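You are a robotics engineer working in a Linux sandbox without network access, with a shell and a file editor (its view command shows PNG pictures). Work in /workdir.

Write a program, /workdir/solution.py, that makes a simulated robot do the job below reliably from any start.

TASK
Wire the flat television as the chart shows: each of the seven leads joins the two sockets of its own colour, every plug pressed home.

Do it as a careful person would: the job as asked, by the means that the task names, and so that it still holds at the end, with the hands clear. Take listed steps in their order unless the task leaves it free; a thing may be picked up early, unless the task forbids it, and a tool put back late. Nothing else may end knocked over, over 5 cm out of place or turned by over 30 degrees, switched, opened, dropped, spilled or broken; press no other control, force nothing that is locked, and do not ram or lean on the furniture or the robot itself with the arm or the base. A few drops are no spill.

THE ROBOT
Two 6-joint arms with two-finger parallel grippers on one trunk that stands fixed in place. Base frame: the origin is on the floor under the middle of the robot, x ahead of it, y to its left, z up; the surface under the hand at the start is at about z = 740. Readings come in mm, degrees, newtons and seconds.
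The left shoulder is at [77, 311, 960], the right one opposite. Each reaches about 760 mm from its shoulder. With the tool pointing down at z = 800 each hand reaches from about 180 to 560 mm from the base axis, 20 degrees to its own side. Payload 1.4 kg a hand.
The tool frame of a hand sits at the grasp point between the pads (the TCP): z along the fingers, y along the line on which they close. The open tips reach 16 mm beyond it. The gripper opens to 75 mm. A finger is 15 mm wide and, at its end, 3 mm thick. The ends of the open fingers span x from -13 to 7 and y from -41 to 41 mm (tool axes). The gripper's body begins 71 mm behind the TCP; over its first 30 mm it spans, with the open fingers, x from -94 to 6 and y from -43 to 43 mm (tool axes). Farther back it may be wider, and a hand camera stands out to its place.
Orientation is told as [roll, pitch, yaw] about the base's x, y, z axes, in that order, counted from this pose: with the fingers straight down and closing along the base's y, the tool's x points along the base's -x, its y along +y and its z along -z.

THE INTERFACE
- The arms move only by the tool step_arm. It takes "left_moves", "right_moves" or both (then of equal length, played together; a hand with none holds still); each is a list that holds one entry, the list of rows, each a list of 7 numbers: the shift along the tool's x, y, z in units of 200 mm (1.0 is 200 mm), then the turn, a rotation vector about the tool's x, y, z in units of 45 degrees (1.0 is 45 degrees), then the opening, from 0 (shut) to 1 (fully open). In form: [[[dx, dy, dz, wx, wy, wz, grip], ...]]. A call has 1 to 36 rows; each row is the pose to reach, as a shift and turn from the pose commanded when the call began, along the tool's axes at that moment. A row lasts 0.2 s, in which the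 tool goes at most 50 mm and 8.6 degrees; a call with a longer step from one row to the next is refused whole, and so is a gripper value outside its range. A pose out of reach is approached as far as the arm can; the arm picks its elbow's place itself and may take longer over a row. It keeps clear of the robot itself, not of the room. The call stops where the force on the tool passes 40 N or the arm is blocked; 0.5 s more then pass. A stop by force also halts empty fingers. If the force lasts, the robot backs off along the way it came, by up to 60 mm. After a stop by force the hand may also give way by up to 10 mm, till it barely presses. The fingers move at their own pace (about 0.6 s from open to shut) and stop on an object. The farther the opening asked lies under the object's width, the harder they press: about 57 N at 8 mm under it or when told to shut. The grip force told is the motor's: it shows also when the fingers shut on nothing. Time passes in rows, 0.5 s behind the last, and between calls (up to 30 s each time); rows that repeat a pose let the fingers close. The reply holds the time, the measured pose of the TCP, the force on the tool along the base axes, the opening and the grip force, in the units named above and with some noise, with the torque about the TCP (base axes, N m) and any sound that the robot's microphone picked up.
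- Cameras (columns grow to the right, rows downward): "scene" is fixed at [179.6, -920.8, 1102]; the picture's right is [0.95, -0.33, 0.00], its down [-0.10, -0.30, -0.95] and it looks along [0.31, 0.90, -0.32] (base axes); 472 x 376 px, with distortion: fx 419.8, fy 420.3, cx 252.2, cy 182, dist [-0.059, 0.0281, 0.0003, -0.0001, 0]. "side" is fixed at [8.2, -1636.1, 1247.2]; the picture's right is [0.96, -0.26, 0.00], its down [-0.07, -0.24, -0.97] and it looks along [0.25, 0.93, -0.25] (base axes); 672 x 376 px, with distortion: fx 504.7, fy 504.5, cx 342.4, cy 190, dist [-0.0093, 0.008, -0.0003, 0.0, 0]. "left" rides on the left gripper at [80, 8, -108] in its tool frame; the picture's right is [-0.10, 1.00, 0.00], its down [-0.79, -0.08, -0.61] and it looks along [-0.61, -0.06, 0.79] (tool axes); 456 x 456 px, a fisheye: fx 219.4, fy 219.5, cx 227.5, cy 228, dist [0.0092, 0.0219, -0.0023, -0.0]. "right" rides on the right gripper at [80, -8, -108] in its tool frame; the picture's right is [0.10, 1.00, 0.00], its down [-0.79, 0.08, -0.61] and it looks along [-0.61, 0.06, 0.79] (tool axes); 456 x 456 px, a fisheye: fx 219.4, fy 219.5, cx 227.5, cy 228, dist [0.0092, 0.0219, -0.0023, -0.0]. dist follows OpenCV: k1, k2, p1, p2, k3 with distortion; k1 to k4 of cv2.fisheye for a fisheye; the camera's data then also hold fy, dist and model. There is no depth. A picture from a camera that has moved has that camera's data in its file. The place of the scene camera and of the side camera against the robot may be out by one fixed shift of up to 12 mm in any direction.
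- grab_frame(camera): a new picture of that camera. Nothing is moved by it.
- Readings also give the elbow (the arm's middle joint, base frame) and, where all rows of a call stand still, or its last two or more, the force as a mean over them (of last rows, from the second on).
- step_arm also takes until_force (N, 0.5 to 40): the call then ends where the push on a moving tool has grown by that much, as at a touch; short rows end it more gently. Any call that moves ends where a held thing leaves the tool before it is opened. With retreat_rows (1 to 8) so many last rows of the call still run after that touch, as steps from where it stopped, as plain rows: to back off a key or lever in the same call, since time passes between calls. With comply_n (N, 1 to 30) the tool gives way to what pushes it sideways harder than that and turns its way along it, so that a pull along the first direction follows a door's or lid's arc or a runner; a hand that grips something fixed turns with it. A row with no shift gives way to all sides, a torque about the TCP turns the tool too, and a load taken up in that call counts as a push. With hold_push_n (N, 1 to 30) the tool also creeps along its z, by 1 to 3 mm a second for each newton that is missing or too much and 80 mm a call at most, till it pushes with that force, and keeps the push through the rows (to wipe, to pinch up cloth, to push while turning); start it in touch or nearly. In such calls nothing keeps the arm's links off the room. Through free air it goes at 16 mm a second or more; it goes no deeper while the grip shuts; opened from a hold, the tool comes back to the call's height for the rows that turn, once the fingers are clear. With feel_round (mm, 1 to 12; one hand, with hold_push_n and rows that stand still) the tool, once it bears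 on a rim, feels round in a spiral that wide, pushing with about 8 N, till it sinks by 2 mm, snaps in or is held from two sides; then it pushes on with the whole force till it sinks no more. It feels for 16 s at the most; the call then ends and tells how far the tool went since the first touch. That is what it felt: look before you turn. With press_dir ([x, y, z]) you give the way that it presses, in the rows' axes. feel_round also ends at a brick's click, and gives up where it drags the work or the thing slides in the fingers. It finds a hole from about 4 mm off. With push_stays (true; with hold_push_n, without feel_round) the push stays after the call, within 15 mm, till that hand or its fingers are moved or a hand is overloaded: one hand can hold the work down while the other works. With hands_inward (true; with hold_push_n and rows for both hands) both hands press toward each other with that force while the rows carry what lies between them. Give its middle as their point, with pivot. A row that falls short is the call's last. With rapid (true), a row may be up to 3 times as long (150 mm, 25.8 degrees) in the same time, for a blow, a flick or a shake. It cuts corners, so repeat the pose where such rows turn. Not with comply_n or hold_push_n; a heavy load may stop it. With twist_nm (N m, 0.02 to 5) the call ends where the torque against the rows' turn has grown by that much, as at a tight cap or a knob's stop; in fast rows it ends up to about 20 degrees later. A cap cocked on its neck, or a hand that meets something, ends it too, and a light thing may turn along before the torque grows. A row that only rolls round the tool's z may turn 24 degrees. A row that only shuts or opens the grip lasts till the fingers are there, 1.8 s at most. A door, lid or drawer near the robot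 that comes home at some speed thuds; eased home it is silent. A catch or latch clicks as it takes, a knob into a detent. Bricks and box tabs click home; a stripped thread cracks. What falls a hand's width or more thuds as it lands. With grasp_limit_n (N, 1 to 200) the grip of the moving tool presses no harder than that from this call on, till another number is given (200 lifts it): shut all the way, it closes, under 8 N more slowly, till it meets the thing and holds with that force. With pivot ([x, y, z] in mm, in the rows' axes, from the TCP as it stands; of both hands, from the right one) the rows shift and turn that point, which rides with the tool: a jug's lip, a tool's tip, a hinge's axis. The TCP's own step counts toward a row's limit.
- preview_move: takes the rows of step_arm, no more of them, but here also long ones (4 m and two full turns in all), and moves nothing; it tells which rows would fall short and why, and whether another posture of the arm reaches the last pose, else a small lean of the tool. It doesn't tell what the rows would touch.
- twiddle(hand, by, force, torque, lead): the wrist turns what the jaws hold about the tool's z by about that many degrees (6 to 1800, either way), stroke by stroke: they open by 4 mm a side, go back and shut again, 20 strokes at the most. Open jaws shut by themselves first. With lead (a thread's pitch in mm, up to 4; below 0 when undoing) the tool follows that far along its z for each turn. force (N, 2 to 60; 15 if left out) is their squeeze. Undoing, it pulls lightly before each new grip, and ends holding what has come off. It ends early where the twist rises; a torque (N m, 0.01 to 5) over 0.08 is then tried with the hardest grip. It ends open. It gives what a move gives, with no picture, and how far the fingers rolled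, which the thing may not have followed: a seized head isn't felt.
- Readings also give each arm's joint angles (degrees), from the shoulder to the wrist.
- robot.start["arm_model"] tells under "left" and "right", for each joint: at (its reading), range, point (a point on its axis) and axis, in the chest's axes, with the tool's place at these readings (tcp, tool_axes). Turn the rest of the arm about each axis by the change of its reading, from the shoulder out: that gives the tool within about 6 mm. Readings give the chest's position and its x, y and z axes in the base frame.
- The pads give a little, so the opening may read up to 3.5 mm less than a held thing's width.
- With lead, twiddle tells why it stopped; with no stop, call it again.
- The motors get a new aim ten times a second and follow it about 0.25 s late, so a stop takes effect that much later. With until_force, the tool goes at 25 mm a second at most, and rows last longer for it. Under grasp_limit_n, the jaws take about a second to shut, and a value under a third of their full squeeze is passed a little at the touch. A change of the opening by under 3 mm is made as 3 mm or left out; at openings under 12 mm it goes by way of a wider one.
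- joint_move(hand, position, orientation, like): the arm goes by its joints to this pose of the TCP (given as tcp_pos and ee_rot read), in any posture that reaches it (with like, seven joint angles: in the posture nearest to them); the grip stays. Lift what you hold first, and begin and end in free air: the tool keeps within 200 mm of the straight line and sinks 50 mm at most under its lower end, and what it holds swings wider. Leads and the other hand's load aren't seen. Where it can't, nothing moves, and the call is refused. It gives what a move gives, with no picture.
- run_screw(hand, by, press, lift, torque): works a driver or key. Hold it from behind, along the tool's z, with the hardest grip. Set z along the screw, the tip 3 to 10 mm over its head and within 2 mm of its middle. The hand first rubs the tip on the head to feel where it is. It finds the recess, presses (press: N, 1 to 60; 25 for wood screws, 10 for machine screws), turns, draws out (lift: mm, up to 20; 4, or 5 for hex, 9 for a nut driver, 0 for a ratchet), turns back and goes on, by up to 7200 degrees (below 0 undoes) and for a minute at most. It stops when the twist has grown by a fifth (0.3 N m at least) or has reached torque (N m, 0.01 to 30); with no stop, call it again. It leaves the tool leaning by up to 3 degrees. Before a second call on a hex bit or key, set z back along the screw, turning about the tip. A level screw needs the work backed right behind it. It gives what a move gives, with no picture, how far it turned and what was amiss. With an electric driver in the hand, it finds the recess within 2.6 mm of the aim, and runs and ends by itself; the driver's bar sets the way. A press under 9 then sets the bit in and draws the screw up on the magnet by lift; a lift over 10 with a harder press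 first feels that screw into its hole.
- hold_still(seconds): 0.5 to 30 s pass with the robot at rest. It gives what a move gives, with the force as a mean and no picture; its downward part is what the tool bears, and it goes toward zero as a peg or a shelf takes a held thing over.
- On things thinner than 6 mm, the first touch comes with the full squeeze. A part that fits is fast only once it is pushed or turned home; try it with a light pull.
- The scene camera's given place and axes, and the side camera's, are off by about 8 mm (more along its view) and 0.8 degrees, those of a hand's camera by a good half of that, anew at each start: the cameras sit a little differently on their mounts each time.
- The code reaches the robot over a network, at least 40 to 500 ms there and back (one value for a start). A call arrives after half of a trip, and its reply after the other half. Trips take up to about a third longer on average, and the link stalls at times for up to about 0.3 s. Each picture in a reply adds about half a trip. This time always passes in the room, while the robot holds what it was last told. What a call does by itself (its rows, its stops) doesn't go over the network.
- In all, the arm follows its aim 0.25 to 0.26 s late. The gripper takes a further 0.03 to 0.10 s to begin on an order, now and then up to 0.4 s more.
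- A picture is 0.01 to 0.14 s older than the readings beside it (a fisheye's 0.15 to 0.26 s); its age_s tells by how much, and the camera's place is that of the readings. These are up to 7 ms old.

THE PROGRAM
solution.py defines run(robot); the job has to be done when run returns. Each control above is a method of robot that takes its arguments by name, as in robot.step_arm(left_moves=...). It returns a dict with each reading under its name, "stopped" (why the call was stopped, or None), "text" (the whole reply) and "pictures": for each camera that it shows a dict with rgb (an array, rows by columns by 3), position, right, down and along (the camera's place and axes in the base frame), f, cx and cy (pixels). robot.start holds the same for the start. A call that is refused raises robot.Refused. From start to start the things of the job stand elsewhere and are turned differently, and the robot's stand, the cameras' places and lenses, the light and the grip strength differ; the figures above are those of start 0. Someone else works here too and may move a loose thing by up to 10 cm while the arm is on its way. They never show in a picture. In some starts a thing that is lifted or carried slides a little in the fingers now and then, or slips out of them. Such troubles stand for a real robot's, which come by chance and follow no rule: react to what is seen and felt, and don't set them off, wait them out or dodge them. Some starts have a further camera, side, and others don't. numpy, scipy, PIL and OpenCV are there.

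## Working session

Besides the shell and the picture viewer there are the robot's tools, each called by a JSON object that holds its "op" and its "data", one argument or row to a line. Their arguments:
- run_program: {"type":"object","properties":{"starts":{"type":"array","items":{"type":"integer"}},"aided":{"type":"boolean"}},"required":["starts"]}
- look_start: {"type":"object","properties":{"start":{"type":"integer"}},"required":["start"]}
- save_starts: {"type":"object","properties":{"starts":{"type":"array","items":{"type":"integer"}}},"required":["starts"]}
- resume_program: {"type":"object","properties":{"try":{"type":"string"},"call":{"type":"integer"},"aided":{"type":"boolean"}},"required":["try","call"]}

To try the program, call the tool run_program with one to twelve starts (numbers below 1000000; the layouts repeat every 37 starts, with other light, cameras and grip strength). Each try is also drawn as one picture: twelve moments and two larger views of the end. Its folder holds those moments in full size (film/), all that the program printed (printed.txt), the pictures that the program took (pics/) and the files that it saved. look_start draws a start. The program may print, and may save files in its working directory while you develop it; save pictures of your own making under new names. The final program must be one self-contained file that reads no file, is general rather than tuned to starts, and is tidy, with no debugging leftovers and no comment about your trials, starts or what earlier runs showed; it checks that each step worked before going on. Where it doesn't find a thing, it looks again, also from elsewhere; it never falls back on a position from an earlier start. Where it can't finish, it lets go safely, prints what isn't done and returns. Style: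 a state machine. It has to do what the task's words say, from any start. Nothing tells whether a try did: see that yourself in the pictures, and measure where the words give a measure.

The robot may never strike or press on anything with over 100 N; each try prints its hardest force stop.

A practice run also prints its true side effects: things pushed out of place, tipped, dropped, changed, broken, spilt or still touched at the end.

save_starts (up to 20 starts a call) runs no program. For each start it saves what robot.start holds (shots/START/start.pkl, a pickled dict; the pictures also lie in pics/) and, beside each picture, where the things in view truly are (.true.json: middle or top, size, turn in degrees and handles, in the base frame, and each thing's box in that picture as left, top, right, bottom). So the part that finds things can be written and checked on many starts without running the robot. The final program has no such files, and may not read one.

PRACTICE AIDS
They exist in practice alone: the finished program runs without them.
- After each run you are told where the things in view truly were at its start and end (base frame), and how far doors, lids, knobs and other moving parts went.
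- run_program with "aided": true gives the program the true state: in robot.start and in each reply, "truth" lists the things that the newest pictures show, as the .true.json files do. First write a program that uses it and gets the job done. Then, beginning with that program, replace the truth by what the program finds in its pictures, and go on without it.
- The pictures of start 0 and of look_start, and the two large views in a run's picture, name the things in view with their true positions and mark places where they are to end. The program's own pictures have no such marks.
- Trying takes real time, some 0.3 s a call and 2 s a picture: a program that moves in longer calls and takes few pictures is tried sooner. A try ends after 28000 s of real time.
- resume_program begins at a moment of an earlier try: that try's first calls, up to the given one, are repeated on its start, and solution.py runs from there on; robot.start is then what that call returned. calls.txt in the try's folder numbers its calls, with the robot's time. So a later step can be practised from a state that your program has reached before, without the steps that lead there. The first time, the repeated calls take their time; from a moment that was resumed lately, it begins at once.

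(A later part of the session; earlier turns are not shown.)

```bash
cd /workdir && sed -n 1,420p src/f_job.py
```

```text
# ---------------------------------------------------------------- the job

EMPTY_GAP, CABLE_GAP = 0.25, 4.0
TOUCH_HEIGHT = 1.6
MOST_SETBACKS, SETBACKS_PER_TURN = 24, 8

# Each go at a socket: how far behind and beside the slot's middle the tip lands, and how far the plug leans.
NARROW_LANDINGS = ((5, 2.6, LEAN), (5, 3, LEAN), (1.5, 2.6, LEAN + 3), (8.5, 2.2, LEAN + 3), (5, 3.5, LEAN + 5), (-2, 2.6, LEAN))
WIDE_LANDINGS = ((5.5, 4, LEAN + 2), (5.5, 4, LEAN + 2), (2, 4, LEAN + 5), (9, 4, LEAN - 2), (6, 4, LEAN + 9), (-1, 4, LEAN))
# Each push on a plug that has entered: the force, and the leans and spins through which the plug is rocked.
PUSHES = ((22, [(0, 0, 0)]), (24, [(0, 0, 5), (0, 0, -5), (0, 0, 0)]), (28, [(-4, 0, 0), (4, 3, 0), (0, -3, 0)]),
          (32, [(0, 0, 8), (0, 0, -8), (0, 0, 0)]), (37, [(0, 0, 0)]))


class Job(Cell):
    """The state machine: each state is a method that does one step, checks it, and returns the next state."""

    def __init__(self, robot):
        super().__init__(robot)
        self.order, self.lies, self.fallen, self.decoys = [], {}, set(), []
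        self.hand = self.wanted = self.berth = self.seen_tv = self.failed = None
        self.setbacks, self.grudges, self.in_a_row = Counter(), Counter(), 0
        self.depth = dict.fromkeys(HANDS, 0.0)

    def run(self):
        state = self.survey
        while state:
            try:
                state, done = state(), state
                if done not in (self.decide, self.recover):
                    self.in_a_row = 0
            except (Setback, self.arms.robot.Refused) as setback:
                print(f"{self.colour or 'start'}, {state.__name__}: {setback}")
                self.setbacks[self.colour] += 1
                self.failed, self.in_a_row = state, self.in_a_row + 1
                state = self.recover if self.setbacks[self.colour] < MOST_SETBACKS + 6 else self.give_up
        missing = [colour for colour in SOCKETS if not self.wired(colour)]
        print(f"Not wired: {', '.join(missing)}." if missing else "All seven leads are wired.")

    def wired(self, colour):
        return {(colour, 0), (colour, 1)} <= self.room.seated

    # ---- looking round and deciding

    def survey(self):
        """Calibrate cameras and arms on the television, find the leads, and settle their order."""
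        arms, room = self.arms, self.room
        for hand in HANDS:
            arms.jump(hand, PARK[hand])
        for hand in HANDS:
            arms.grip(hand, FULL_OPEN)
            for x in (330, 420, 500):
                if arms.calibrate(hand):
                    break
                self.look_at(hand, (x, 480 * SIDE[hand], TABLE_Z), 330)
        sightings = []
        for hand in HANDS:
            side = SIDE[hand]
            for yaw, pitch, distance, aside in ((0, 5, 360, 0), (-45, 20, 270, 0), (15, 0, 250, 70), (-90, 25, 230, -50),
                                                (-85, 45, 190, 0)):
                known = any(seen[0] == hand for seen in sightings)
                view = self.look_at(hand, put(room.tv, [(0, aside * side, 0)])[0], distance, yaw * side, pitch)
                tv, found = find_tv(view, room.tv, 15 if known else 80)
                if found > 0.6:
                    sightings.append((hand, arms.joints(hand) - arms.offset[hand], inv(view.tool) @ tv))
                    offsets, room.tv = fit_offsets(sightings, tv)
                    arms.correct(offsets)
        if min(sum(seen[0] == hand for seen in sightings) for hand in HANDS) < 3:
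            raise Setback("the television was not seen well enough")
        scores = dict.fromkeys(SOCKETS, 0.45)
        for x in (290, 500):
            middle = place(room.tv)[1]
            self.travel({hand: self.viewpoint(hand, (x, middle + 340 * SIDE[hand], TABLE_Z), 360) for hand in HANDS})
            for view in [arms.look(hand) for hand in HANDS]:
                for colour in (colour for colour in SOCKETS if scores[colour] < 0.9):
                    path, score = find_lead(view, colour, room.on_table)
                    if score > scores[colour]:
                        scores[colour], self.lies[colour] = score, path.mean(0)
        self.order = plan_order(room)
        return self.decide

    def nearer(self, point):
        return "left" if point[1] > place(self.room.tv)[1] else "right"

    def decide(self):
        """Choose the lead, the way to wire it and the next step, from what is seated and what is held."""
        if not self.holds:
            waiting = self.waiting()
            if self.arms.heard["pop"] or not waiting:
                self.colour = None
                return self.inspect
            colour = min(waiting, key=lambda colour: self.setbacks[colour] // SETBACKS_PER_TURN)
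            self.colour, self.in_a_row = colour, self.in_a_row * (colour == self.colour)
        ways = self.ways()
        if not self.holds:
            self.berth = ways[0][1]
            return self.unplug if self.anchors() else self.fetch
        cost, self.berth, take = self.best_way(self.holds, ways)
        if cost > ways[0][0] + 5:
            return self.lay_down
        if not take:
            return self.seat
        self.hand, self.wanted, hanging = take
        return self.take_hanging if hanging else self.take_over

    def waiting(self):
        return [colour for colour in self.order if not self.wired(colour) and self.setbacks[colour] < MOST_SETBACKS]

    def ways(self):
        """The ways to wire the lead at hand, from the cheapest on; berths at which something went wrong cost more."""
        return sorted(((cost + self.grudges[first.name] + self.grudges[second.name], first, second)
                       for cost, first, second in wirings(self.room, self.colour)), key=lambda way: way[0])[:40]

    def best_way(self, holds, ways):
        """From these holds on: the least cost, the berth that is next to serve, and the take that comes before that."""
        choices, anchored = [], bool(self.anchors())
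        for cost, first, second in ways:
            wanted = {second.hand: second.hold}
            if not anchored:
                wanted = {OTHER[first.hand]: Hold.usual(True, TONGUE_TILT), **wanted, first.hand: first.hold}
            effort, take = route(tuple(map(holds.get, HANDS)), tuple(map(wanted.get, HANDS)), anchored,
                                 0.4 + self.grudges[self.colour])
            choices.append((cost + effort, second if anchored else first, take))
        return min(choices, key=lambda choice: choice[0])

    # ---- fetching a lead

    def locate(self):
        """Find the lead at hand; returns the hand on that side, its view, the lead's course, and the ground under it."""
        room, colour, best = self.room, self.colour, (0.0,)
        beside = [flat_ground(np.array([x, place(room.tv)[1] + side * y, 0]))
                  for y in (300, 480) for x in (290, 500) for side in (1, -1)]
        spots = [*beside, *put(room.tv, [(0, 90, 0), (0, -90, 0)])]
        if colour in self.lies:
            spots = sorted([self.lies[colour] - 30 * X, *spots], key=lambda spot: norm(spot - self.lies[colour]))
        if colour not in self.fallen:
            spots.sort(key=lambda spot: room.off_tv(spot) < -20)
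        alike = put(room.tv, [(*xy, 0) for name, pair in SOCKETS.items() if HUES.get(name) == HUES.get(colour) for xy in pair])

        def anywhere(points):
            free = norm(points[..., None, :] - alike).min(-1) > 17
            return free & (room.on_table(points) | (room.off_tv(points) < 40))

        for count, spot in enumerate(spots):
            hand = self.nearer(spot)
            self.arms.opening[hand] = FULL_OPEN
            view = self.look_at(hand, room.ground(spot), 320)
            searches = [(room.on_table, flat_ground)] + [(anywhere, room.ground)] * bool(room.off_tv(spot) < (60 if colour in self.fallen else -20))
            for allowed, ground in searches:
                path, score = find_lead(view, colour, allowed, ground, True, self.decoys)
                best = max(best, (score, hand, view, path, ground), key=lambda found: found[0])
            if best[0] > max(0.74 - 0.04 * count, 0.5):
                break
        if best[0] < 0.35:
            self.decoys.clear()
            raise Setback("the lead was not found")
        self.lies[colour] = best[3].mean(0)
        return best[1:]

    def fetch(self):
        """Pick the lead up by one of its plugs."""
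        arms, ways = self.arms, self.ways()

        @cache
        def effort(hand, hold):
            return self.best_way({hand: hold}, ways)[0] - ways[0][0] + 0.1 * self.in_a_row * RANDOM.normal()

        _, view, whole, ground = self.locate()
        cost, tool, hold, hand, end = min(((*self.plan_pick(hand, view, lying_plug(path), False, effort), hand, path[0])
                                           for path in (whole, whole[::-1]) for hand in HANDS), key=lambda pick: pick[0])
        if cost > 8:
            self.decoys += [whole[0], whole[-1]]
            raise Setback("the lead lies out of reach")
        arms.opening[hand] = PICK_GAP
        self.travel({hand: shift(0, 0, 40) @ tool @ shift(0, 0, -35), OTHER[hand]: PARK[OTHER[hand]]})
        arms.glide(hand, tool @ shift(0, 0, -45))
        view = arms.look(hand)
        path, score = find_lead(view, self.colour, lambda points: norm(points - end) < 28, ground, False)
        if score < 0.4:
            self.decoys.append(end)
            raise Setback("the lead is no longer there")
        lying = lying_plug(path)
        plug = self.spot(view, lying, (4, 4, 4, 5, 8, 45), height=lying[2, 3])
        plug = lying if plug is None else plug
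        _, tool, self.wanted = self.plan_pick(hand, view, plug, abs(plug[2, 0]) > 0.75, effort)
        self.take(hand, plug, tool, lambda plug, _: self.spot(arms.look(hand), plug, (5, 5, 4, 2, 2, 4), height=lying[2, 3]))
        arms.glide(hand, shift(0, 0, 30) @ arms.tool(hand), step=12)
        self.decoys = []
        over = place(tool) + (whole[0] + whole[-1] - 2 * end) * [0.55, 0.55, 0] + 285 * Z

        def rate(x):
            lifted = shift(over + x[:, :3]) @ attitude(heading(-tool[:3, 0]), x[:, 3])
            return self.room.strain(Posture.at(hand, lifted, 13)) + np.square(x / [200, 200, 60, 150]).sum(-1), lifted

        self.travel({hand: best_of(rate, [np.zeros(4)], np.array([50, 50, 15, 20.0]), 100)[1]}, load=False)
        self.check_grasp(hand)
        return self.decide

    # ---- taking a plug

    def spot(self, view, plug, *spreads, plane=None, height=None):
        """The plug's pose in a picture, or None; it is sought more widely till it fits well.

        One picture hardly shows how far off it is, which the height of a lying plug helps to tell, nor how its axis
        tilts toward the camera, which the plane settles in which a picture from another side showed the axis.
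        """
        best, score = None, 0.4
        for spread in spreads:
            if score < 0.62:
                best, score = max((best, score), find_plug(view, self.colour, plug, spread), key=lambda fit: fit[1])
        if best is None:
            return None
        way, axis = unit(place(best) - view.eye), best[:3, 2]
        if height is not None:
            return shift(way * np.clip(height - best[2, 3], -4, 4) / way[2]) @ best
        line = np.cross(axis_plane(view, best), 0 * Z if plane is None else plane)
        if norm(line) > 0.4:
            tilt = turn(np.cross(axis, unit(line) * np.sign(line @ axis)), np.degrees(1))
            return frame((tilt @ best)[:3, :3], place(best))
        return best

    def take(self, hand, plug, goal, see, hanging=False):
        """Steer the open fingers to the wanted grip, and shut them; see(plug, back) looks for the plug on the way."""
        arms, wanted, target, unseen = self.arms, self.wanted, place(plug), 0
        for back in (26, 12, 0, 0, 0, 0):
            better = self.plan_grip(hand, wanted, plug)[1] if hanging and back else goal
            if norm(untwist(inv(goal) @ better)[3:]) < 30:
                goal = better
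            if back or norm(place(plug) - target) < 9:
                target = place(plug)
            elif hanging:
                # The gripper's body has met the cable; laid flatter, it stands back from it.
                goal = goal @ turn(Y, -3)
            goal = frame(goal[:3, :3], target) @ shift(-place(wanted.plug))
            if inverse(hand, goal)[1] < 2:
                raise Setback("the plug is out of reach")
            arms.close_in(hand, goal @ shift(0, 0, -back), arms.run_up(hand, goal, goal @ shift(0, 0, -16)))
            seen = see(plug, back)
            plug, unseen = (plug, unseen + 1) if seen is None else (seen, unseen)
            miss = norm(place(inv(arms.tool(hand)) @ plug - wanted.plug) / [2, 3, 2.5])
            if not back and miss < 1.2:
                break
        if miss > 3.5 or unseen > 2 and hanging:
            raise Setback("the fingers do not get round the plug")
        hold = Hold(inv(arms.tool(hand)) @ plug)
        arms.grip(hand, 0)
        if not (self.holds or wanted.fills(arms.gap(hand))):
            wanted = Hold.usual(not wanted.wide, round(wanted.tilt))
        if not wanted.fills(arms.gap(hand)):
            self.let_go(hand, TAKE_GAP if hanging else PICK_GAP)
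            raise Setback("the plug is not well between the fingers")
        self.holds[hand] = hold.squared(wanted.wide)

    def measure_grasp(self, hand, view, doubt):
        """Find how the plug sits in the fingers; returns whether it was made out.

        Its distance from the camera and its tilt show poorly, so they only change as far as they are in doubt.
        """
        hold, tilt = self.holds[hand], doubt ** 2 / 3
        spread = (doubt, 0.5, 2, 0.7, tilt, 0.7) if hold.wide else (0.5, doubt, 2, tilt, 0.7, 0.7)
        prior = view.tool @ hold.squared(hold.wide).plug
        plug, found = find_plug(view, self.colour, prior, spread)
        if doubt < 1 and (found < 0.3 or norm(place(plug) - place(prior)) > 2):
            return self.measure_grasp(hand, view, 3.0)
        if found > 0.25:
            self.holds[hand] = Hold(inv(view.tool) @ plug, hold.spoilt)
        return found > 0.25

    def check_grasp(self, hand):
        """See whether a plug that was carried is still in the fingers, and how it sits now."""
        if self.arms.gap(hand) < CABLE_GAP:
            raise Setback("the plug has slipped out of the fingers")
        self.measure_grasp(hand, self.arms.look(hand), 0.7)

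    def let_go(self, hand, opening):
        """Open a hand and draw it back."""
        self.holds.pop(hand, None)
        if self.arms.opening[hand] != opening:
            self.arms.grip(hand, opening)
        tool = self.arms.tool(hand)
        self.arms.glide(hand, tool @ shift(0, 0, -20), tool @ shift(0, 0, -45), step=15)

    def lower(self, hand, tool=None):
        """Let one hand's end of the lead down till it hangs from the other hand, which goes to this pose."""
        if tool is None:
            tool = self.plan_offer(OTHER[hand], Hold.usual(False, EASY_TILT))[1]
        self.travel({OTHER[hand]: tool, hand: self.plan_lowering(hand, tool)})
        self.let_go(hand, TAKE_GAP)
        self.setbacks[self.colour] += 0.5

    def take_hanging(self):
        """A hand takes the plug that hangs from the other hand, which turns it till it can be gripped."""
        arms, hand, wanted, seen = self.arms, self.hand, self.wanted, None
        wide = (18, 18, 18, 14, 14, 60), (30, 30, 30, 25, 25, 60), (32, 32, 30, 50, 50, 60)
        close = (8, 8, 6, 8, 8, 25), (16, 16, 14, 18, 18, 60)

        def see(plane, plug, back):
            return self.spot(arms.look(hand), plug, (6, 6, 5, 3, 3, 12 + back / 2), (12, 12, 9, 9, 9, 30), plane=plane)

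        for limit in np.arange(0.8, 1.7, 0.1):
            cost, tool, plug, grip = self.plan_offer(OTHER[hand], wanted, seen)
            if cost > 5:
                break
            if hand in self.holds:
                self.lower(hand, tool)
            arms.opening[hand] = TAKE_GAP
            self.travel({OTHER[hand]: tool, hand: self.plan_glance(hand, tool, plug, grip, aside=False)})
            arms.call("hold_still", seconds=1.5)
            view = arms.look(hand)
            seen = self.spot(view, plug, *wide)
            if seen is None:
                self.travel({hand: self.plan_glance(hand, tool, plug, grip)})
                view = arms.look(hand)
                seen = self.spot(view, plug, *wide)
            if seen is None:
                raise Setback("the hanging plug is not to be seen")
            cost, grip = self.plan_grip(hand, wanted, seen)
            if cost > limit + 0.2:
                continue
            stations = [self.plan_glance(hand, tool, seen, grip)] * bool(abs(axis_plane(view, seen) @ grip[:3, 1]) > 0.75)
            for station in [*stations, grip @ shift(0, 0, -45)]:
                plane = axis_plane(view, seen)
                self.travel({hand: station})
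                view = arms.look(hand)
                better = self.spot(view, seen, *close, plane=plane)
                seen = seen if better is None else better
            cost, grip = self.plan_grip(hand, wanted, seen)
            if cost < limit and norm(untwist(inv(arms.tool(hand)) @ grip)[3:]) < 35:
                self.take(hand, seen, grip, partial(see, plane), hanging=True)
                if self.measure_grasp(hand, arms.look(hand), 1.0) and self.holds[hand].suits(wanted):
                    return self.decide
                self.let_go(hand, TAKE_GAP)
                raise Setback("the plug sits badly in the fingers")
        raise Setback("the hands cannot meet at the hanging plug")

    def take_over(self):
        """A hand takes the plug out of the other hand's fingers."""
        arms, hand, giver = self.arms, self.hand, OTHER[self.hand]
        if hand in self.holds:
            self.lower(hand)
        cost, tool, grip = self.plan_pass(giver, self.wanted)
        if cost > 5:
            raise Setback("the hands cannot meet at the held plug")
        arms.opening[hand] = PASS_GAP
        self.travel({giver: tool, hand: grip @ shift(0, 0, -55)})
        self.check_grasp(giver)
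        held = arms.tool(giver) @ self.holds[giver].plug
        grip = min((held @ turn(Z, roll) @ inv(self.wanted.plug) for roll in (0, 180)), key=lambda pose: np.abs(pose - grip).sum())

        def see(plug, back):
            """Hands that grip the same two faces see the plug; crosswise, a finger hides it, and they look at each other."""
            slack = 3 + back / 20
            if self.wanted.wide == self.holds[giver].wide:
                return self.spot(arms.look(hand), plug, (slack + 1,) * 3 + (2, 2, 3))
            views = arms.look(hand), arms.look(giver)
            held = views[1].tool @ self.holds[giver].plug
            skew, fit = find_hands(views, place(plug - held), slack)
            return shift(skew) @ held if fit > 0.9 else None

        plug = see(held, 55)
        self.take(hand, held if plug is None else plug, grip, see)
        self.let_go(giver, PICK_GAP)
        self.check_grasp(hand)
        return self.decide

    # ---- seating a plug

    def track(self, hand):
        """Take a picture close to the television, and find the television in it anew."""
        view = self.arms.look(hand)
        tv, found = view.fit(TV_SHARP.outline, self.seen_tv, self.seen_tv, [10, 10, 10, 3, 3, 3], (6, 4, 3, 2, 2, 1.5))
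        if found < 0.5:
            tv, found = max((tv, found), track_tv(view, self.room.tv, 5, 1.2), key=lambda fit: fit[1])
        if found < 0.42:
            moved, score = find_tv(view, self.room.tv, 80)
            x, y, *_, yaw = untwist(inv(self.room.tv) @ moved)
            if score > 0.6 and np.hypot(x, y) + 3 * abs(yaw) > 12:
                self.room.tv = self.room.tv @ shift(x, y, 0) @ turn(Z, yaw)
                raise Setback("the television has been moved")
        if found < 0.35:
            raise Setback("the sockets cannot be made out")
        self.seen_tv = tv
        return view

    def sight(self):
        """Look at the held plug and its socket; returns the tip's place at the mouth, and the line of sight to it."""
        berth, hand = self.berth, self.berth.hand
        view = self.track(hand)
        if not (self.measure_grasp(hand, view, 0.05) and self.holds[hand].suits(berth.hold, 3)):
            raise Setback("the plug has shifted in the fingers")
        tip = put(view.tool @ self.holds[hand].plug, [PLUG_TIP * Z])[0]
        self.seen_tv = shift(self.depth[hand] * unit(tip - view.eye)) @ self.seen_tv
        tip, eye = put(inv(berth.mouth(self.seen_tv)), [tip, view.eye])
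        return tip, unit(tip - eye)

    def tool_for(self, tip, *leans):
        return self.berth.plug(self.seen_tv, np.array(tip, float), *leans) @ inv(self.holds[self.berth.hand].plug)

    def bear(self, *stages):
        """Press the tip through stages, each (place at the mouth, leans, force, rows); returns whether it has snapped."""
        mouth = self.berth.mouth(self.seen_tv)
        self.arms.push(self.berth.hand, *((self.tool_for(tip, *leans), put(mouth, [tip])[0], mouth[:3, :3] @ force, rows)
                                          for tip, leans, force, rows in stages))
        return self.arms.heard["snap"] > 0

    def land(self, aim, leans):
        """Set the leaning plug's tip down on a point of the socket's mouth; returns whether it could be steered there."""
        hand, tool = self.berth.hand, self.tool_for(aim, *leans)
        away = self.arms.run_up(hand, tool, shift(0, 0, 10) @ tool)
        for height in (9, 7, 7, 7, 7):
            self.arms.close_in(hand, self.tool_for(aim + height * Z, *leans), away)
            miss = norm((self.sight()[0] - aim - height * Z) / [3, 2.2, 3])
            if miss < 1:
                break
        if miss < 2.5:
            self.arms.close_in(hand, self.tool_for(aim, *leans), away)
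        return miss < 2.5

    def feel(self, aim, leans):
        """Touch the mouth, which tells how far from the camera the tip truly is; returns whether it has landed well."""
```

```bash
cd /workdir && sed -n 420,600p src/f_job.py; cat src/z_run.py; cat src/e_cell.py
```

```text
        """Touch the mouth, which tells how far from the camera the tip truly is; returns whether it has landed well."""
        hand = self.berth.hand
        self.bear((aim, leans, (1, np.sign(leans[1]), -6), 2))
        tip, way = self.sight()
        error = np.clip((tip[2] - TOUCH_HEIGHT) / way[2], -7, 7)
        self.depth[hand] = np.clip(self.depth[hand] + 0.8 * error, -9, 9)
        if abs(error) < 2.5:
            return True
        self.arms.glide(hand, self.tool_for(aim + 16 * Z, *leans), step=10)
        self.sight()
        return self.land(aim, leans)

    def enter(self, aim, leans):
        """Slide the tongue's low corner into a corner of the slot and stand the plug up; returns whether it is in.

        A tongue that the slot has not caught slides on, so that the hand ends far aside, or stays up on the rim.
        """
        across, along = self.berth.cornering(np.sign(leans[1]))
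        halfway, upright = aim * (Y if self.berth.hold.wide else X), np.multiply(along, (0.6, 0.5, 1.3))
        if self.bear((aim, leans, (1, np.sign(leans[1]), -6), 2), (halfway, leans, across, 5), (-1.5 * Z, leans, along, 5),
                     (-1.5 * Z, leans, along, 1), (-3 * Z, (), upright, 7)):
            return True
        hand, mouth = self.berth.hand, self.berth.mouth(self.seen_tv)
        tip = put(inv(mouth) @ self.arms.tool(hand) @ self.holds[hand].plug, [PLUG_TIP * Z])[0]
        caught = norm(tip[:2] / [10, 7]) < 1 and tip[2] < 0
        self.seen_tv = shift(mouth[:3, :2] @ tip[:2] * 0.7 * caught) @ self.seen_tv
        return caught

    def press(self):
        """Push the entered plug, ever harder and rocking it a little; returns whether it has snapped home."""
        home, thrust = (SEAT_HEIGHT - PLUG_TIP) * Z, self.berth.thrust(self.seen_tv)[1]
        for force, rocking in PUSHES:
            if self.arms.heard["snap"] or self.bear(*((home, leans, force * thrust, 4) for leans in rocking)):
                break
        return self.bear((home, (), 4 * thrust, 3), (home, (), thrust, 1))

    def seat(self):
        """Bring the held plug to its socket and press it home."""
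        arms, berth = self.arms, self.berth
        hand, helper, sides = berth.hand, OTHER[berth.hand], berth.sides(self.room)
        self.seen_tv, arms.heard["snap"] = self.room.tv, 0
        self.travel({hand: self.tool_for(HOVER * Z, LEAN, sides[0]),
                     helper: self.plan_escort(berth, sides) if helper in self.holds else PARK[helper]})
        arms.glide(hand, self.tool_for(35 * Z, LEAN, sides[0]))
        self.sight()
        for count, (back, aside, lean) in enumerate(WIDE_LANDINGS if berth.hold.wide else NARROW_LANDINGS):
            side = sides[-(count % 3 == 2)]
            go = np.array([-back, -aside * np.sign(side), 0.5]), (lean, side)
            if self.land(*go) and (count % 3 != 1 or self.feel(*go)) and self.enter(*go) and self.press():
                return self.release
            tool = arms.tool(hand)
            arms.glide(hand, tool, shift(0, 0, 12) @ tool, shift(0, 0, 24) @ tool, step=10)
        raise Setback("the plug does not go in")

    def release(self):
        """Let go of the plug that has snapped home."""
        self.room.seated.add(self.berth.key)
        self.let_go(self.berth.hand, 26)
        self.rise(self.berth.hand)
        return self.decide

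    def rise(self, hand):
        """Lift a hand out from among the cables; where one holds it back, go down again and try from a little aside."""
        arms = self.arms
        low = shift(0, 0, 15) @ arms.tool(hand)
        for aside in 45 * level(heading(low[:3, 2]) + np.array([0, 0, 90, -90, 180])) * [[0], [1], [1], [1], [1]]:
            foot = shift(aside) @ low
            top = shift(0, 0, 60) @ foot
            arms.glide(hand, foot, top)
            if norm(put(arms.tool(hand), [0 * Z, CAMERA]) - put(top, [0 * Z, CAMERA])).max() < 28 or inverse(hand, top)[1] < 0:
                break
            arms.glide(hand, foot, low)

    # ---- setbacks and the end

    def unplug(self):
        """Pull the lead's seated plug out again, as the way to get hold of its loose end."""
        arms, berth = self.arms, self.berth
        hand, self.seen_tv = berth.hand, self.room.tv
        arms.opening[hand] = 32
        tool = berth.seated(self.seen_tv) @ inv(berth.hold.plug)
        self.travel({hand: tool @ shift(0, 0, -55), OTHER[hand]: PARK[OTHER[hand]]})
        away = arms.run_up(hand, tool, tool @ shift(0, 0, -16))
        for back in (28, 10, 0):
            self.track(hand)
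            tool = berth.seated(self.seen_tv) @ inv(berth.hold.plug) @ shift(-1, 0, 2)
            arms.close_in(hand, tool @ shift(0, 0, -back), away)
        arms.grip(hand, 0)
        tool = arms.tool(hand)
        for force in (18, 23, 28, 33, 38) if berth.hold.fills(arms.gap(hand)) else ():
            arms.push(hand, (tool, place(tool @ berth.hold.plug), force * Z, 5))
            if arms.heard.pop("pop", 0):
                self.room.seated.discard(berth.key)
                self.holds[hand] = berth.hold
                arms.glide(hand, shift(0, 0, 110) @ tool)
                self.measure_grasp(hand, arms.look(hand), 3.0)
                return self.decide
        arms.glide(hand, tool)
        self.let_go(hand, 32)
        raise Setback("the plug does not come out")

    def lay_down(self):
        """Let go of the lead; unless one end is seated, put it down on the table on the side of the hand that holds it."""
        hand = max(self.holds, key=self.arms.gap)
        if OTHER[hand] in self.holds:
            self.lower(OTHER[hand])
        if self.anchors():
            self.let_go(hand, 26)
            return self.decide
        x, y, _ = place(self.room.tv)
        end, way = np.array([max(x - 50, 300), y + 285 * SIDE[hand], TABLE_Z]), level(35 * SIDE[hand])
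        outs = np.array([220, 220, 140, 65, 0])
        outs = outs if self.holds[hand].tilt > 0 else 220 - outs
        course = [shift(end + out * way + up * Z) @ attitude(heading(way), 0.18 * out) for out, up in zip(outs, (270, 210, 140, 70, 25))]
        self.travel({hand: course[0], OTHER[hand]: PARK[OTHER[hand]]})
        self.arms.glide(hand, *course[1:])
        self.let_go(hand, 26)
        self.lies[self.colour] = end + 80 * way
        return self.decide

    def recover(self):
        """Take stock of what is still held and step back; the longer a step fails, the further back it starts again."""
        arms, failed = self.arms, self.failed
        if not self.order:
            return self.survey if self.in_a_row < 4 else self.finish
        if failed == self.take_over and len(self.holds) == 2 and norm(place(arms.tool("left") - arms.tool("right"))) < 50:
            self.let_go(min(HANDS, key=lambda hand: (arms.gap(hand) > CABLE_GAP, hand != self.hand)), PASS_GAP)
        for hand in HANDS:
            tool = arms.tool(hand)
            if hand in self.holds and arms.gap(hand) < EMPTY_GAP:
                del self.holds[hand]
                self.lies[self.colour] = self.room.ground(place(tool))
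                self.fallen.add(self.colour)
            if failed == self.seat and arms.heard["snap"] and hand == self.berth.hand:
                return self.release
            if hand not in self.holds and arms.opening[hand] < 20:
                arms.grip(hand, 26)
            if self.room.clearance(place(tool)) < 45:
                self.rise(hand)
            elif hand not in self.holds and failed not in (self.fetch, self.recover):
                arms.glide(hand, tool @ shift(0, 0, -45))
        if failed in (self.take_hanging, self.take_over, self.seat, self.unplug):
            self.grudges[self.berth.name] += 0.25
        if failed == self.take_hanging:
            self.grudges[self.colour] += 0.2
        if failed == self.seat and self.in_a_row >= 2 and self.berth.hand in self.holds:
            self.holds[self.berth.hand] = Hold(self.holds[self.berth.hand].plug, spoilt=True)
        stuck = self.in_a_row >= (6 if self.anchors() else 4) or self.setbacks[self.colour] >= MOST_SETBACKS
        if any(stuck or arms.gap(hand) < CABLE_GAP for hand in self.holds):
            return self.lay_down
        return self.decide

    def inspect(self):
        """Look over the seated plugs, at the end and after the sound of one that came out."""
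        self.arms.heard["pop"], doubtful = 0, set(self.room.seated)
        for side, yaw, pitch in product((1, -1), (0, -60), (10, 35)):
            hand = next((hand for hand in HANDS[::side] if hand not in self.holds), None)
            keys = [key for key in doubtful if side * SOCKETS[key[0]][key[1]][1] > -50]
            if hand and keys:
                self.arms.opening[hand], self.seen_tv = FULL_OPEN, self.room.tv
                target = np.mean([place(self.room.socket(*key)) for key in keys], 0)
                self.look_at(hand, target, 240, yaw * SIDE[hand], pitch)
                view = self.track(hand)
                doubtful -= {key for key in doubtful if is_plugged(view, key[0], self.seen_tv @ shift(*SOCKETS[key[0]][key[1]], 0))}
        self.room.seated -= doubtful
        return self.decide if self.holds or self.waiting() else self.finish

    def give_up(self):
        """Even putting the lead down keeps failing: open the hands where they are, and stand clear."""
        for hand in HANDS:
            with suppress(Setback, self.arms.robot.Refused):
                self.let_go(hand, 26)
        with suppress(Setback, self.arms.robot.Refused):
            self.finish()
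        return None

    def finish(self):
        self.travel(PARK)
        return None




def run(robot):
    Job(robot).run()
# ---------------------------------------------------------------- both arms and the lead between them

class Cell:
    """The arms in the room, what they hold of the lead at hand, and the moves that have to respect both."""

    def __init__(self, robot):
        self.arms, self.room = Arms(robot), Room()
        self.colour, self.holds = None, {}

    def posture(self, hand):
        return Posture(hand, self.arms.joints(hand), self.arms.opening[hand])

    def anchors(self):
        """The backs of this lead's seated plugs."""
        return [place(self.room.socket(*key)) + (SEAT_HEIGHT + PLUG_BACK) * Z
                for key in self.room.seated if key[0] == self.colour]

    def looping(self, tools):
        """The cost of bending the lead towards a loop between the two hands; it would keep the kink."""
        (start, out), (end, back) = (self.holds[hand].outlet(tools[hand]) for hand in HANDS)
        span = (end - start) / cable_length(self.colour)
        bending = 8 - 4 * (out * back).sum(-1) + 12 * (span * (span - out + back)).sum(-1)
        return 0.3 * lack(norm(span), 0.45) + 0.4 * lack(14 - bending, 6)

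    def load_cost(self, postures):
        """The cost of pulling the held lead taut, of catching it with the free hand, or of dragging it over things."""
        ends, cost = self.anchors() + [hold.outlet(postures[hand].tool)[0] for hand, hold in self.holds.items()], 0
        if self.holds and len(ends) > 1:
            cost = 3 * lack(cable_length(self.colour) - norm(ends[0] - ends[1]), 25)
        if len(self.holds) == 2:
            cost += self.looping({hand: postures[hand].tool for hand in HANDS})
        elif self.holds:
            hand, = self.holds
            cable = self.free_cable(hand, postures[hand].tool)[..., 3::3, :]
            cost += 0.5 * lack(postures[OTHER[hand]].distance(cable, 12), 15)
            cost += (len(ends) == 1) * lack(self.room.headroom(cable[..., -1, :]) - PLUG_BACK - PLUG_TIP, 70)
        return cost

    def travel(self, goals, load=True):
        """Bring the hands to their goals by a way that keeps clear of everything; an arm without a goal stays."""
        start = np.concatenate([self.arms.joints(hand) for hand in HANDS])
        end = np.concatenate([inverse(hand, goals[hand])[0] if hand in goals else self.arms.joints(hand) for hand in HANDS])
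        free = np.repeat([hand in goals for hand in HANDS], 6)

        def course(x, count):
            t = np.linspace(0, 1, count + 2)[1:-1, None]
            paced = t + np.tanh(x[:, None, 12:]).repeat(6, -1) * np.sin(np.pi * t) / np.pi
            return start + (end - start) * paced + free * x[:, None, :12] * np.sqrt(np.sin(np.pi * t))

        def cost(x):
            q = course(x, 11)
            postures = {hand: Posture(hand, q[..., 6 * i:6 * i + 6], self.arms.opening[hand]) for i, hand in enumerate(HANDS)}
            total = sum(self.room.strain(postures[hand]) for hand in goals) + postures["left"].crowding(postures["right"])
            total += load * self.load_cost(postures)
            return total.mean(-1) + 0.15 * total.max(-1) + np.square(x[:, :12] / 100).sum(-1)

        x, spread = np.zeros(14), np.array([8, 8, 10, 12, 10, 12] * 2 + [0.7, 0.7])
        for enough, width, count in ((0.04, 1, 160), (0.45, 2, 400), (0.7, 2.5, 400)):
            if cost(x[None])[0] > enough:
                x, _ = optimise(cost, x, width * spread, count)
        count = int(np.clip(np.abs(end - start).max() / 8 + np.abs(x[:12]).max() / 3, 1, 9))
        q = np.vstack([course(x[None], count)[0], end])
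        self.arms.sweep({hand: list(q[:, 6 * i:6 * i + 6]) for i, hand in enumerate(HANDS) if hand in goals})

    def viewpoint(self, hand, target, distance, yaw=0.0, pitch=0.0):
        """A pose, near the one asked for, from which the hand's camera has a free view of the target."""
        def poses(x):
            return shift(target) @ attitude(x[:, 0], x[:, 1]) @ shift(-CAMERA - x[:, 2:] * unit(Z - 0.12 * X))

        def cost(x):
            posture = Posture.at(hand, poses(x), self.arms.opening[hand])
            return (self.room.strain(posture, 45) + (OTHER[hand] in self.holds) * posture.crowding(self.posture(OTHER[hand]), 60)
                    + 0.05 * np.square((x - wanted) / spread).sum(-1))

        wanted, spread = np.array([yaw, pitch, distance]), np.array([30, 15, 40.0])
        return poses(optimise(cost, wanted, spread, 100)[0][None])[0]

    def look_at(self, hand, target, distance, yaw=0.0, pitch=0.0):
        """Take a picture of the target; the other hand makes way unless it holds the lead."""
        idle = {other: PARK[other] for other in HANDS if other not in self.holds}
        self.travel({**idle, hand: self.viewpoint(hand, target, distance, yaw, pitch)})
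        return self.arms.look(hand)

    def free_cable(self, hand, tool):
        """Points on the cable from a hand to the lead's other plug, which is seated or hangs."""
        hold, anchors = self.holds[hand], self.anchors()
        start, way = hold.outlet(tool)
        if anchors:
            return cable_curve(start, way, anchors[0], Z, 13)
        return cable_curve(start, 0.45 * way, place(hold.far(tool, self.colour)) + PLUG_BACK * Z, Z, 13)

    def offering(self, holder, tool):
        """The cost of holding the lead out at a stack of poses, and points on its free cable."""
        room, hold, posture, cable = self.room, self.holds[holder], Posture.at(holder, tool, 8), self.free_cable(holder, tool)
        cost = room.strain(posture) + room.strain(Posture.at(holder, tool @ shift(0, 0, -45), 26))
        cost += 0.3 * lack(posture.distance(cable[:, 4:], 2), 15)
        if self.anchors():
            return cost + 2 * lack(cable_length(self.colour) - norm(np.diff(cable, axis=-2)).sum(-1) + 5, 22), cable
        return cost + lack(room.clearance(cable[:, -1]), 125) + lack(room.headroom(cable[:, -1]), 85) + hold.draping(tool), cable

    def meeting(self, holder, tool, plug, wanted):
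        """For a stack of offers, and the poses that the offered plug may have in each: the other hand's cost and grip."""
        offer, pose = Posture.at(holder, tool, 8), plug @ inv(wanted.plug)
        postures = [Posture.at(OTHER[holder], pose @ shift(0, 0, -back), TAKE_GAP) for back in (0, 55)]
        return sum(self.room.strain(posture) + posture.jostling(offer) for posture in postures), pose

    def reaching(self, holder, tool, plug, wanted):
        """The same for a hanging plug, which gives way if the gripper's body meets its cable."""
        cost, pose = self.meeting(holder, tool, plug, wanted)
        if self.colour == "white":
            cost += 0.3 * self.room.before_chart(put(pose, [CAMERA])[..., 0, :], place(plug))
        start, way = self.holds[holder].outlet(tool)
        cable = cable_curve(start, 0.45 * way, place(plug) - PLUG_BACK * plug[..., :3, 2], -0.3 * plug[..., :3, 2], 17)
        return cost + 1.5 * lack(box_distance(put(inv(pose), cable), *GRIPPER_BODY).min(-1), 22), pose

    def plan_offer(self, holder, wanted, seen=None):
        """The cost, and poses of the holder, of the plug that hangs from it, and of the other hand as it grips.

        The cable twists as the holder turns, which makes the plug's roll a matter of chance.
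        """
        hold, side, now = self.holds[holder], SIDE[holder], self.arms.tool(holder)
        drift = np.eye(4) if seen is None else inv(hold.far(now, self.colour)) @ seen
        usual, spread = np.array([350, 40 * side, 1040, -75 * side, 45, 0]), np.array([60, 70, 35, 35, 20, 55.0])
        spins = np.arange(-60, 91, 30)[:, None]

        def rate(x):
            tool = shift(x[:, :3]) @ attitude(*x[:, 3:].T)
            plug = hold.far(tool, self.colour) @ drift
            cost = self.offering(holder, tool)[0] + 0.004 * np.square((x - usual) / spread).sum(-1)
            spun = frame((turn(Z, spins) @ plug)[..., :3, :3], place(plug))
            grips, poses = self.reaching(holder, tool, np.concatenate([spun, spun @ turn(Z, 180)]), wanted)
            turned = norm((tool - now)[:, 2, :3])
            if seen is not None:
                cost += np.square((inverse(holder, tool)[0] - self.arms.joints(holder)) / 250).sum(-1) + 0.3 * np.square(turned)
            doubt = 1000 if seen is None else 10 + 35 * turned + 0.1 * norm(place(tool - now))
            chances = np.exp(-np.square(spins / doubt) / 2)
            risks = 1.2 * np.tanh(np.minimum(grips[:6], grips[6:]) / 1.2)
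            cost += (chances * risks).sum(0) / chances.sum(0) + 0.05 * grips.min(0)
            return cost, tool, plug, poses[grips.argmin(0), np.arange(len(x))]

        if seen is not None:
            return best_of(rate, [np.r_[place(now), attitude_angles(now)]], spread, 200)
        starts = [usual + [0, 0, 40, yaw * side, -5, roll * side] for yaw, roll in ((0, 0), (50, 110), (110, -70))]
        return best_of(rate, starts, spread, 100)

    def plan_grip(self, hand, wanted, plug):
        """The cost and pose of the best grip on a hanging plug; the pads square one that is a little askew."""
        askew = np.array([*product((-1, 0, 1), (-0.5, 0, 1), np.linspace(-1, 1, 7))])
        turns = askew * [12, 8, 10 if wanted.wide else 16] @ turn(Z, 0 if wanted.wide else 90)[:3, :3]
        plugs = np.concatenate([plug @ turn(Z, roll) @ turn(-turns) for roll in (0, 180)])
        costs, poses = self.reaching(OTHER[hand], self.arms.tool(OTHER[hand])[None], plugs[:, None], wanted)
        costs = costs[:, 0] + np.tile(np.square(askew) @ [0.3, 0.2, 0.2], 2)
        best = np.argmin(costs + 0.05 * np.square(poses[:, 0] - self.arms.tool(hand))[:, :3, :3].sum((1, 2)))
        return costs[best], poses[best, 0]

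    def plan_pass(self, holder, wanted):
        """The cost, and poses of the holder and of the other hand as that takes the plug out of its fingers.

        The cable must neither hide the plug from that hand nor be in its way.
        """
        hold, side, anchors = self.holds[holder], SIDE[holder], self.anchors()
        usual = np.r_[anchors[0] + 140 * Z if anchors else (350, 0, 1040), -75 * side, 60, 0]

        def rate(x):
            tool = shift(x[:, :3]) @ attitude(*x[:, 3:].T)
            cost, cable = self.offering(holder, tool)
            grips, poses = self.meeting(holder, tool, tool @ hold.plug @ turn(Z, [[0], [180]]), wanted)
            eye = put(poses, [CAMERA - 20 * Z])
            sight = eye + np.linspace(0, 0.8, 5)[:, None] * (put(tool, [place(hold.plug)]) - eye)
            grips += 0.5 * lack(norm(cable[:, 2:, None] - sight[:, :, None]).min((2, 3)), 30)
            grips += 0.3 * np.tanh(lack(Posture.at(OTHER[holder], poses, TAKE_GAP).distance(cable[:, 3:], 2), 15))
            cost += grips.min(0) + np.square((inverse(holder, tool)[0] - self.arms.joints(holder)) / 400).sum(-1)
            return cost, tool, poses[grips.argmin(0), np.arange(len(x))]

        starts = [usual + [0, 0, 0, yaw * side, 0, roll] for yaw in (-25, 40) for roll in (-110, 0, 110)]
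        return best_of(rate, starts, np.array([70, 70, 30, 30, 25, 45.0]), 160)

    def plan_pick(self, hand, view, plug, wide, effort):
        """The cost, pose and hold of the best grip on a lying plug; effort(hand, hold) tells what a hold leaves to do."""
        room, tilts = self.room, np.r_[54:127:11, -100:-49:10]
        holds = [Hold.usual(wide, tilt) for tilt in tilts]
        flat = shift(place(plug)) @ turn(Z, heading(plug[:3, 2])) @ turn(Y, 90) @ turn(Z, 180 * (tilts > 0) + 90 * (not wide))
        tool = flat @ inv(np.array([hold.plug for hold in holds]))
        posture = Posture.at(hand, tool, PICK_GAP)
        fingers = put(tool, [(x, y, z) for x, _, z, _ in FINGER_BALLS[:6] for y in (-19, -15, -11, 11, 15, 19)])
        under = fingers * [1, 1, 0] + (plug[2, 3] - 2) * Z
        crowded = (clutter(view, self.colour, under) * ramp(fingers[..., 2] - plug[2, 3], 16, 4)).sum(-1)
        if room.off_tv(place(plug)) < 0:
            beside = posture.distance(put(room.tv, [(*xy, -5) for pair in SOCKETS.values() for xy in pair]), 11)
        else:
            beside = (room.clearance(posture.balls, False) - RADII).min(-1)
        cost = (room.strain(posture, 12, FINGERS) + room.strain(Posture.at(hand, shift(0, 0, 60) @ tool, PICK_GAP))
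                + 3 * lack(beside, 6) + np.tanh(crowded / 6) + np.square((np.abs(tilts) - 85) / 90)
                + [effort(hand, hold) for hold in holds])
        best = np.argmin(cost)
        return cost[best], tool[best], holds[best]

    def plan_glance(self, hand, tool, plug, grip, aside=True):
        """A pose near a grip from which the hand sees the plug that hangs from the other hand's tool, clear of the fingers.

        From aside, it sees the tilt that the plug would have in that grip.
        """
        x = np.array([*product((0, -25, -50), range(-70, 71, 35), (-60, -85), range(-70, 71, 10))], float)
        poses = plug @ turn(Z, x[:, 3]) @ inv(plug) @ grip @ shift(x[:, :3])
        posture, holder, eye = Posture.at(hand, poses, TAKE_GAP), Posture.at(OTHER[hand], tool, 8), put(poses, [CAMERA])
        sight = eye + np.linspace(0, 0.8, 7)[:, None] * (place(plug) - eye)
        cost = (self.room.strain(posture) + posture.crowding(holder, 25) + lack(holder.distance(sight, 0), 20)
                + lack(posture.distance(self.free_cable(OTHER[hand], tool)[4:], 2), 45)
                + 4 * aside * lack(np.abs(unit(place(plug) - eye[:, 0]) @ grip[:3, 1]), 0.85)
                + np.square((x + [50, 0, 70, 0]) / [90, 400, 200, 200]).sum(-1))
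        return poses[np.argmin(cost)]

    def plan_lowering(self, hand, tool):
        """A pose in which a hand's end of the lead hangs almost straight down from the other hand at this pose."""
        hold, other, now = self.holds[hand], self.holds[OTHER[hand]], {name: self.arms.joints(name) for name in HANDS}
        keeper, (start, out) = Posture.at(OTHER[hand], tool, 2), other.outlet(tool)
        length, spread = cable_length(self.colour), np.array([40, 40, 10, 10, 120.0])

        def rate(x):
            line = shift(start) @ DOWN @ turn(x[:, :3] * [1, 1, 0])
            bend = np.arccos(np.clip(line[:, :3, 2] @ out, -1, 1))
            plug = (line @ shift(0, 0, length - 25 - 20 * (bend - np.sin(bend)))
                    @ turn(x[:, 2:] * [1, 1, 0]) @ turn(Z, x[:, 4]) @ shift(0, 0, PLUG_BACK))
            pose = plug @ inv(hold.plug)
            postures = [Posture.at(hand, pose @ shift(0, 0, -back), 26) for back in (0, 45)]
            cost = 1.5 * sum(self.room.strain(posture) + keeper.crowding(posture) for posture in postures)
            cost += lack(self.room.headroom(place(plug)), 60) + 0.04 * np.square(x[:, :4] / spread[:4]).sum(-1)
            cost += lack(keeper.distance(put(line, np.outer((0.3, 0.5, 0.7), length * Z)), 2), 10)
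            cost += sum(self.looping({posture.hand: forward(posture.hand, share * posture.q + (1 - share) * now[posture.hand])
                                      for posture in (keeper, postures[0])}) for share in (0.35, 0.65)) / 2
            return cost + np.square((postures[0].q - now[hand]) / 500).sum(-1), pose

        return best_of(rate, np.outer(range(0, 360, 90), np.eye(5)[4]), spread, 120)[1]

    def plan_escort(self, berth, sides):
        """The pose in which the helper keeps its end of the lead slack while the other hand seats its plug."""
        helper, tv = OTHER[berth.hand], self.room.tv
        busy = [berth.postures(tv, lean).q for lean in sides] + [berth.aims(tv, np.outer((12, 30), berth.thrust(tv)[1])).q]
        busy += [berth.aims(tv, berth.cornering(np.sign(lean)), LEAN, lean).q for lean in sides]
        busy, hold = Posture(berth.hand, np.vstack(busy)[:, None], 22), self.holds[helper]
        back = place(berth.seated(tv)) + PLUG_BACK * Z
        usual, spread = np.r_[back + [0, 80 * SIDE[helper], 110], -75 * SIDE[helper], 60, 0], np.array([55, 55, 30, 35, 22, 45.0])

        def cost(x):
            tool = shift(x[:, :3]) @ attitude(*x[:, 3:].T)
            posture, cable = Posture.at(helper, tool, self.arms.opening[helper]), cable_curve(*hold.outlet(tool), back, Z)
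            spare = cable_length(self.colour) - norm(np.diff(cable, axis=-2)).sum(-1)
            return (self.room.strain(posture) + posture.crowding(busy, 50).max(0) + 2 * lack(spare + 5, 20)
                    + lack(self.room.headroom(place(tool @ hold.plug)), 60) + 0.02 * np.square((x - usual) / spread).sum(-1))

        x, _ = optimise(cost, usual, spread)
        return shift(x[:3]) @ attitude(*x[3:])
```

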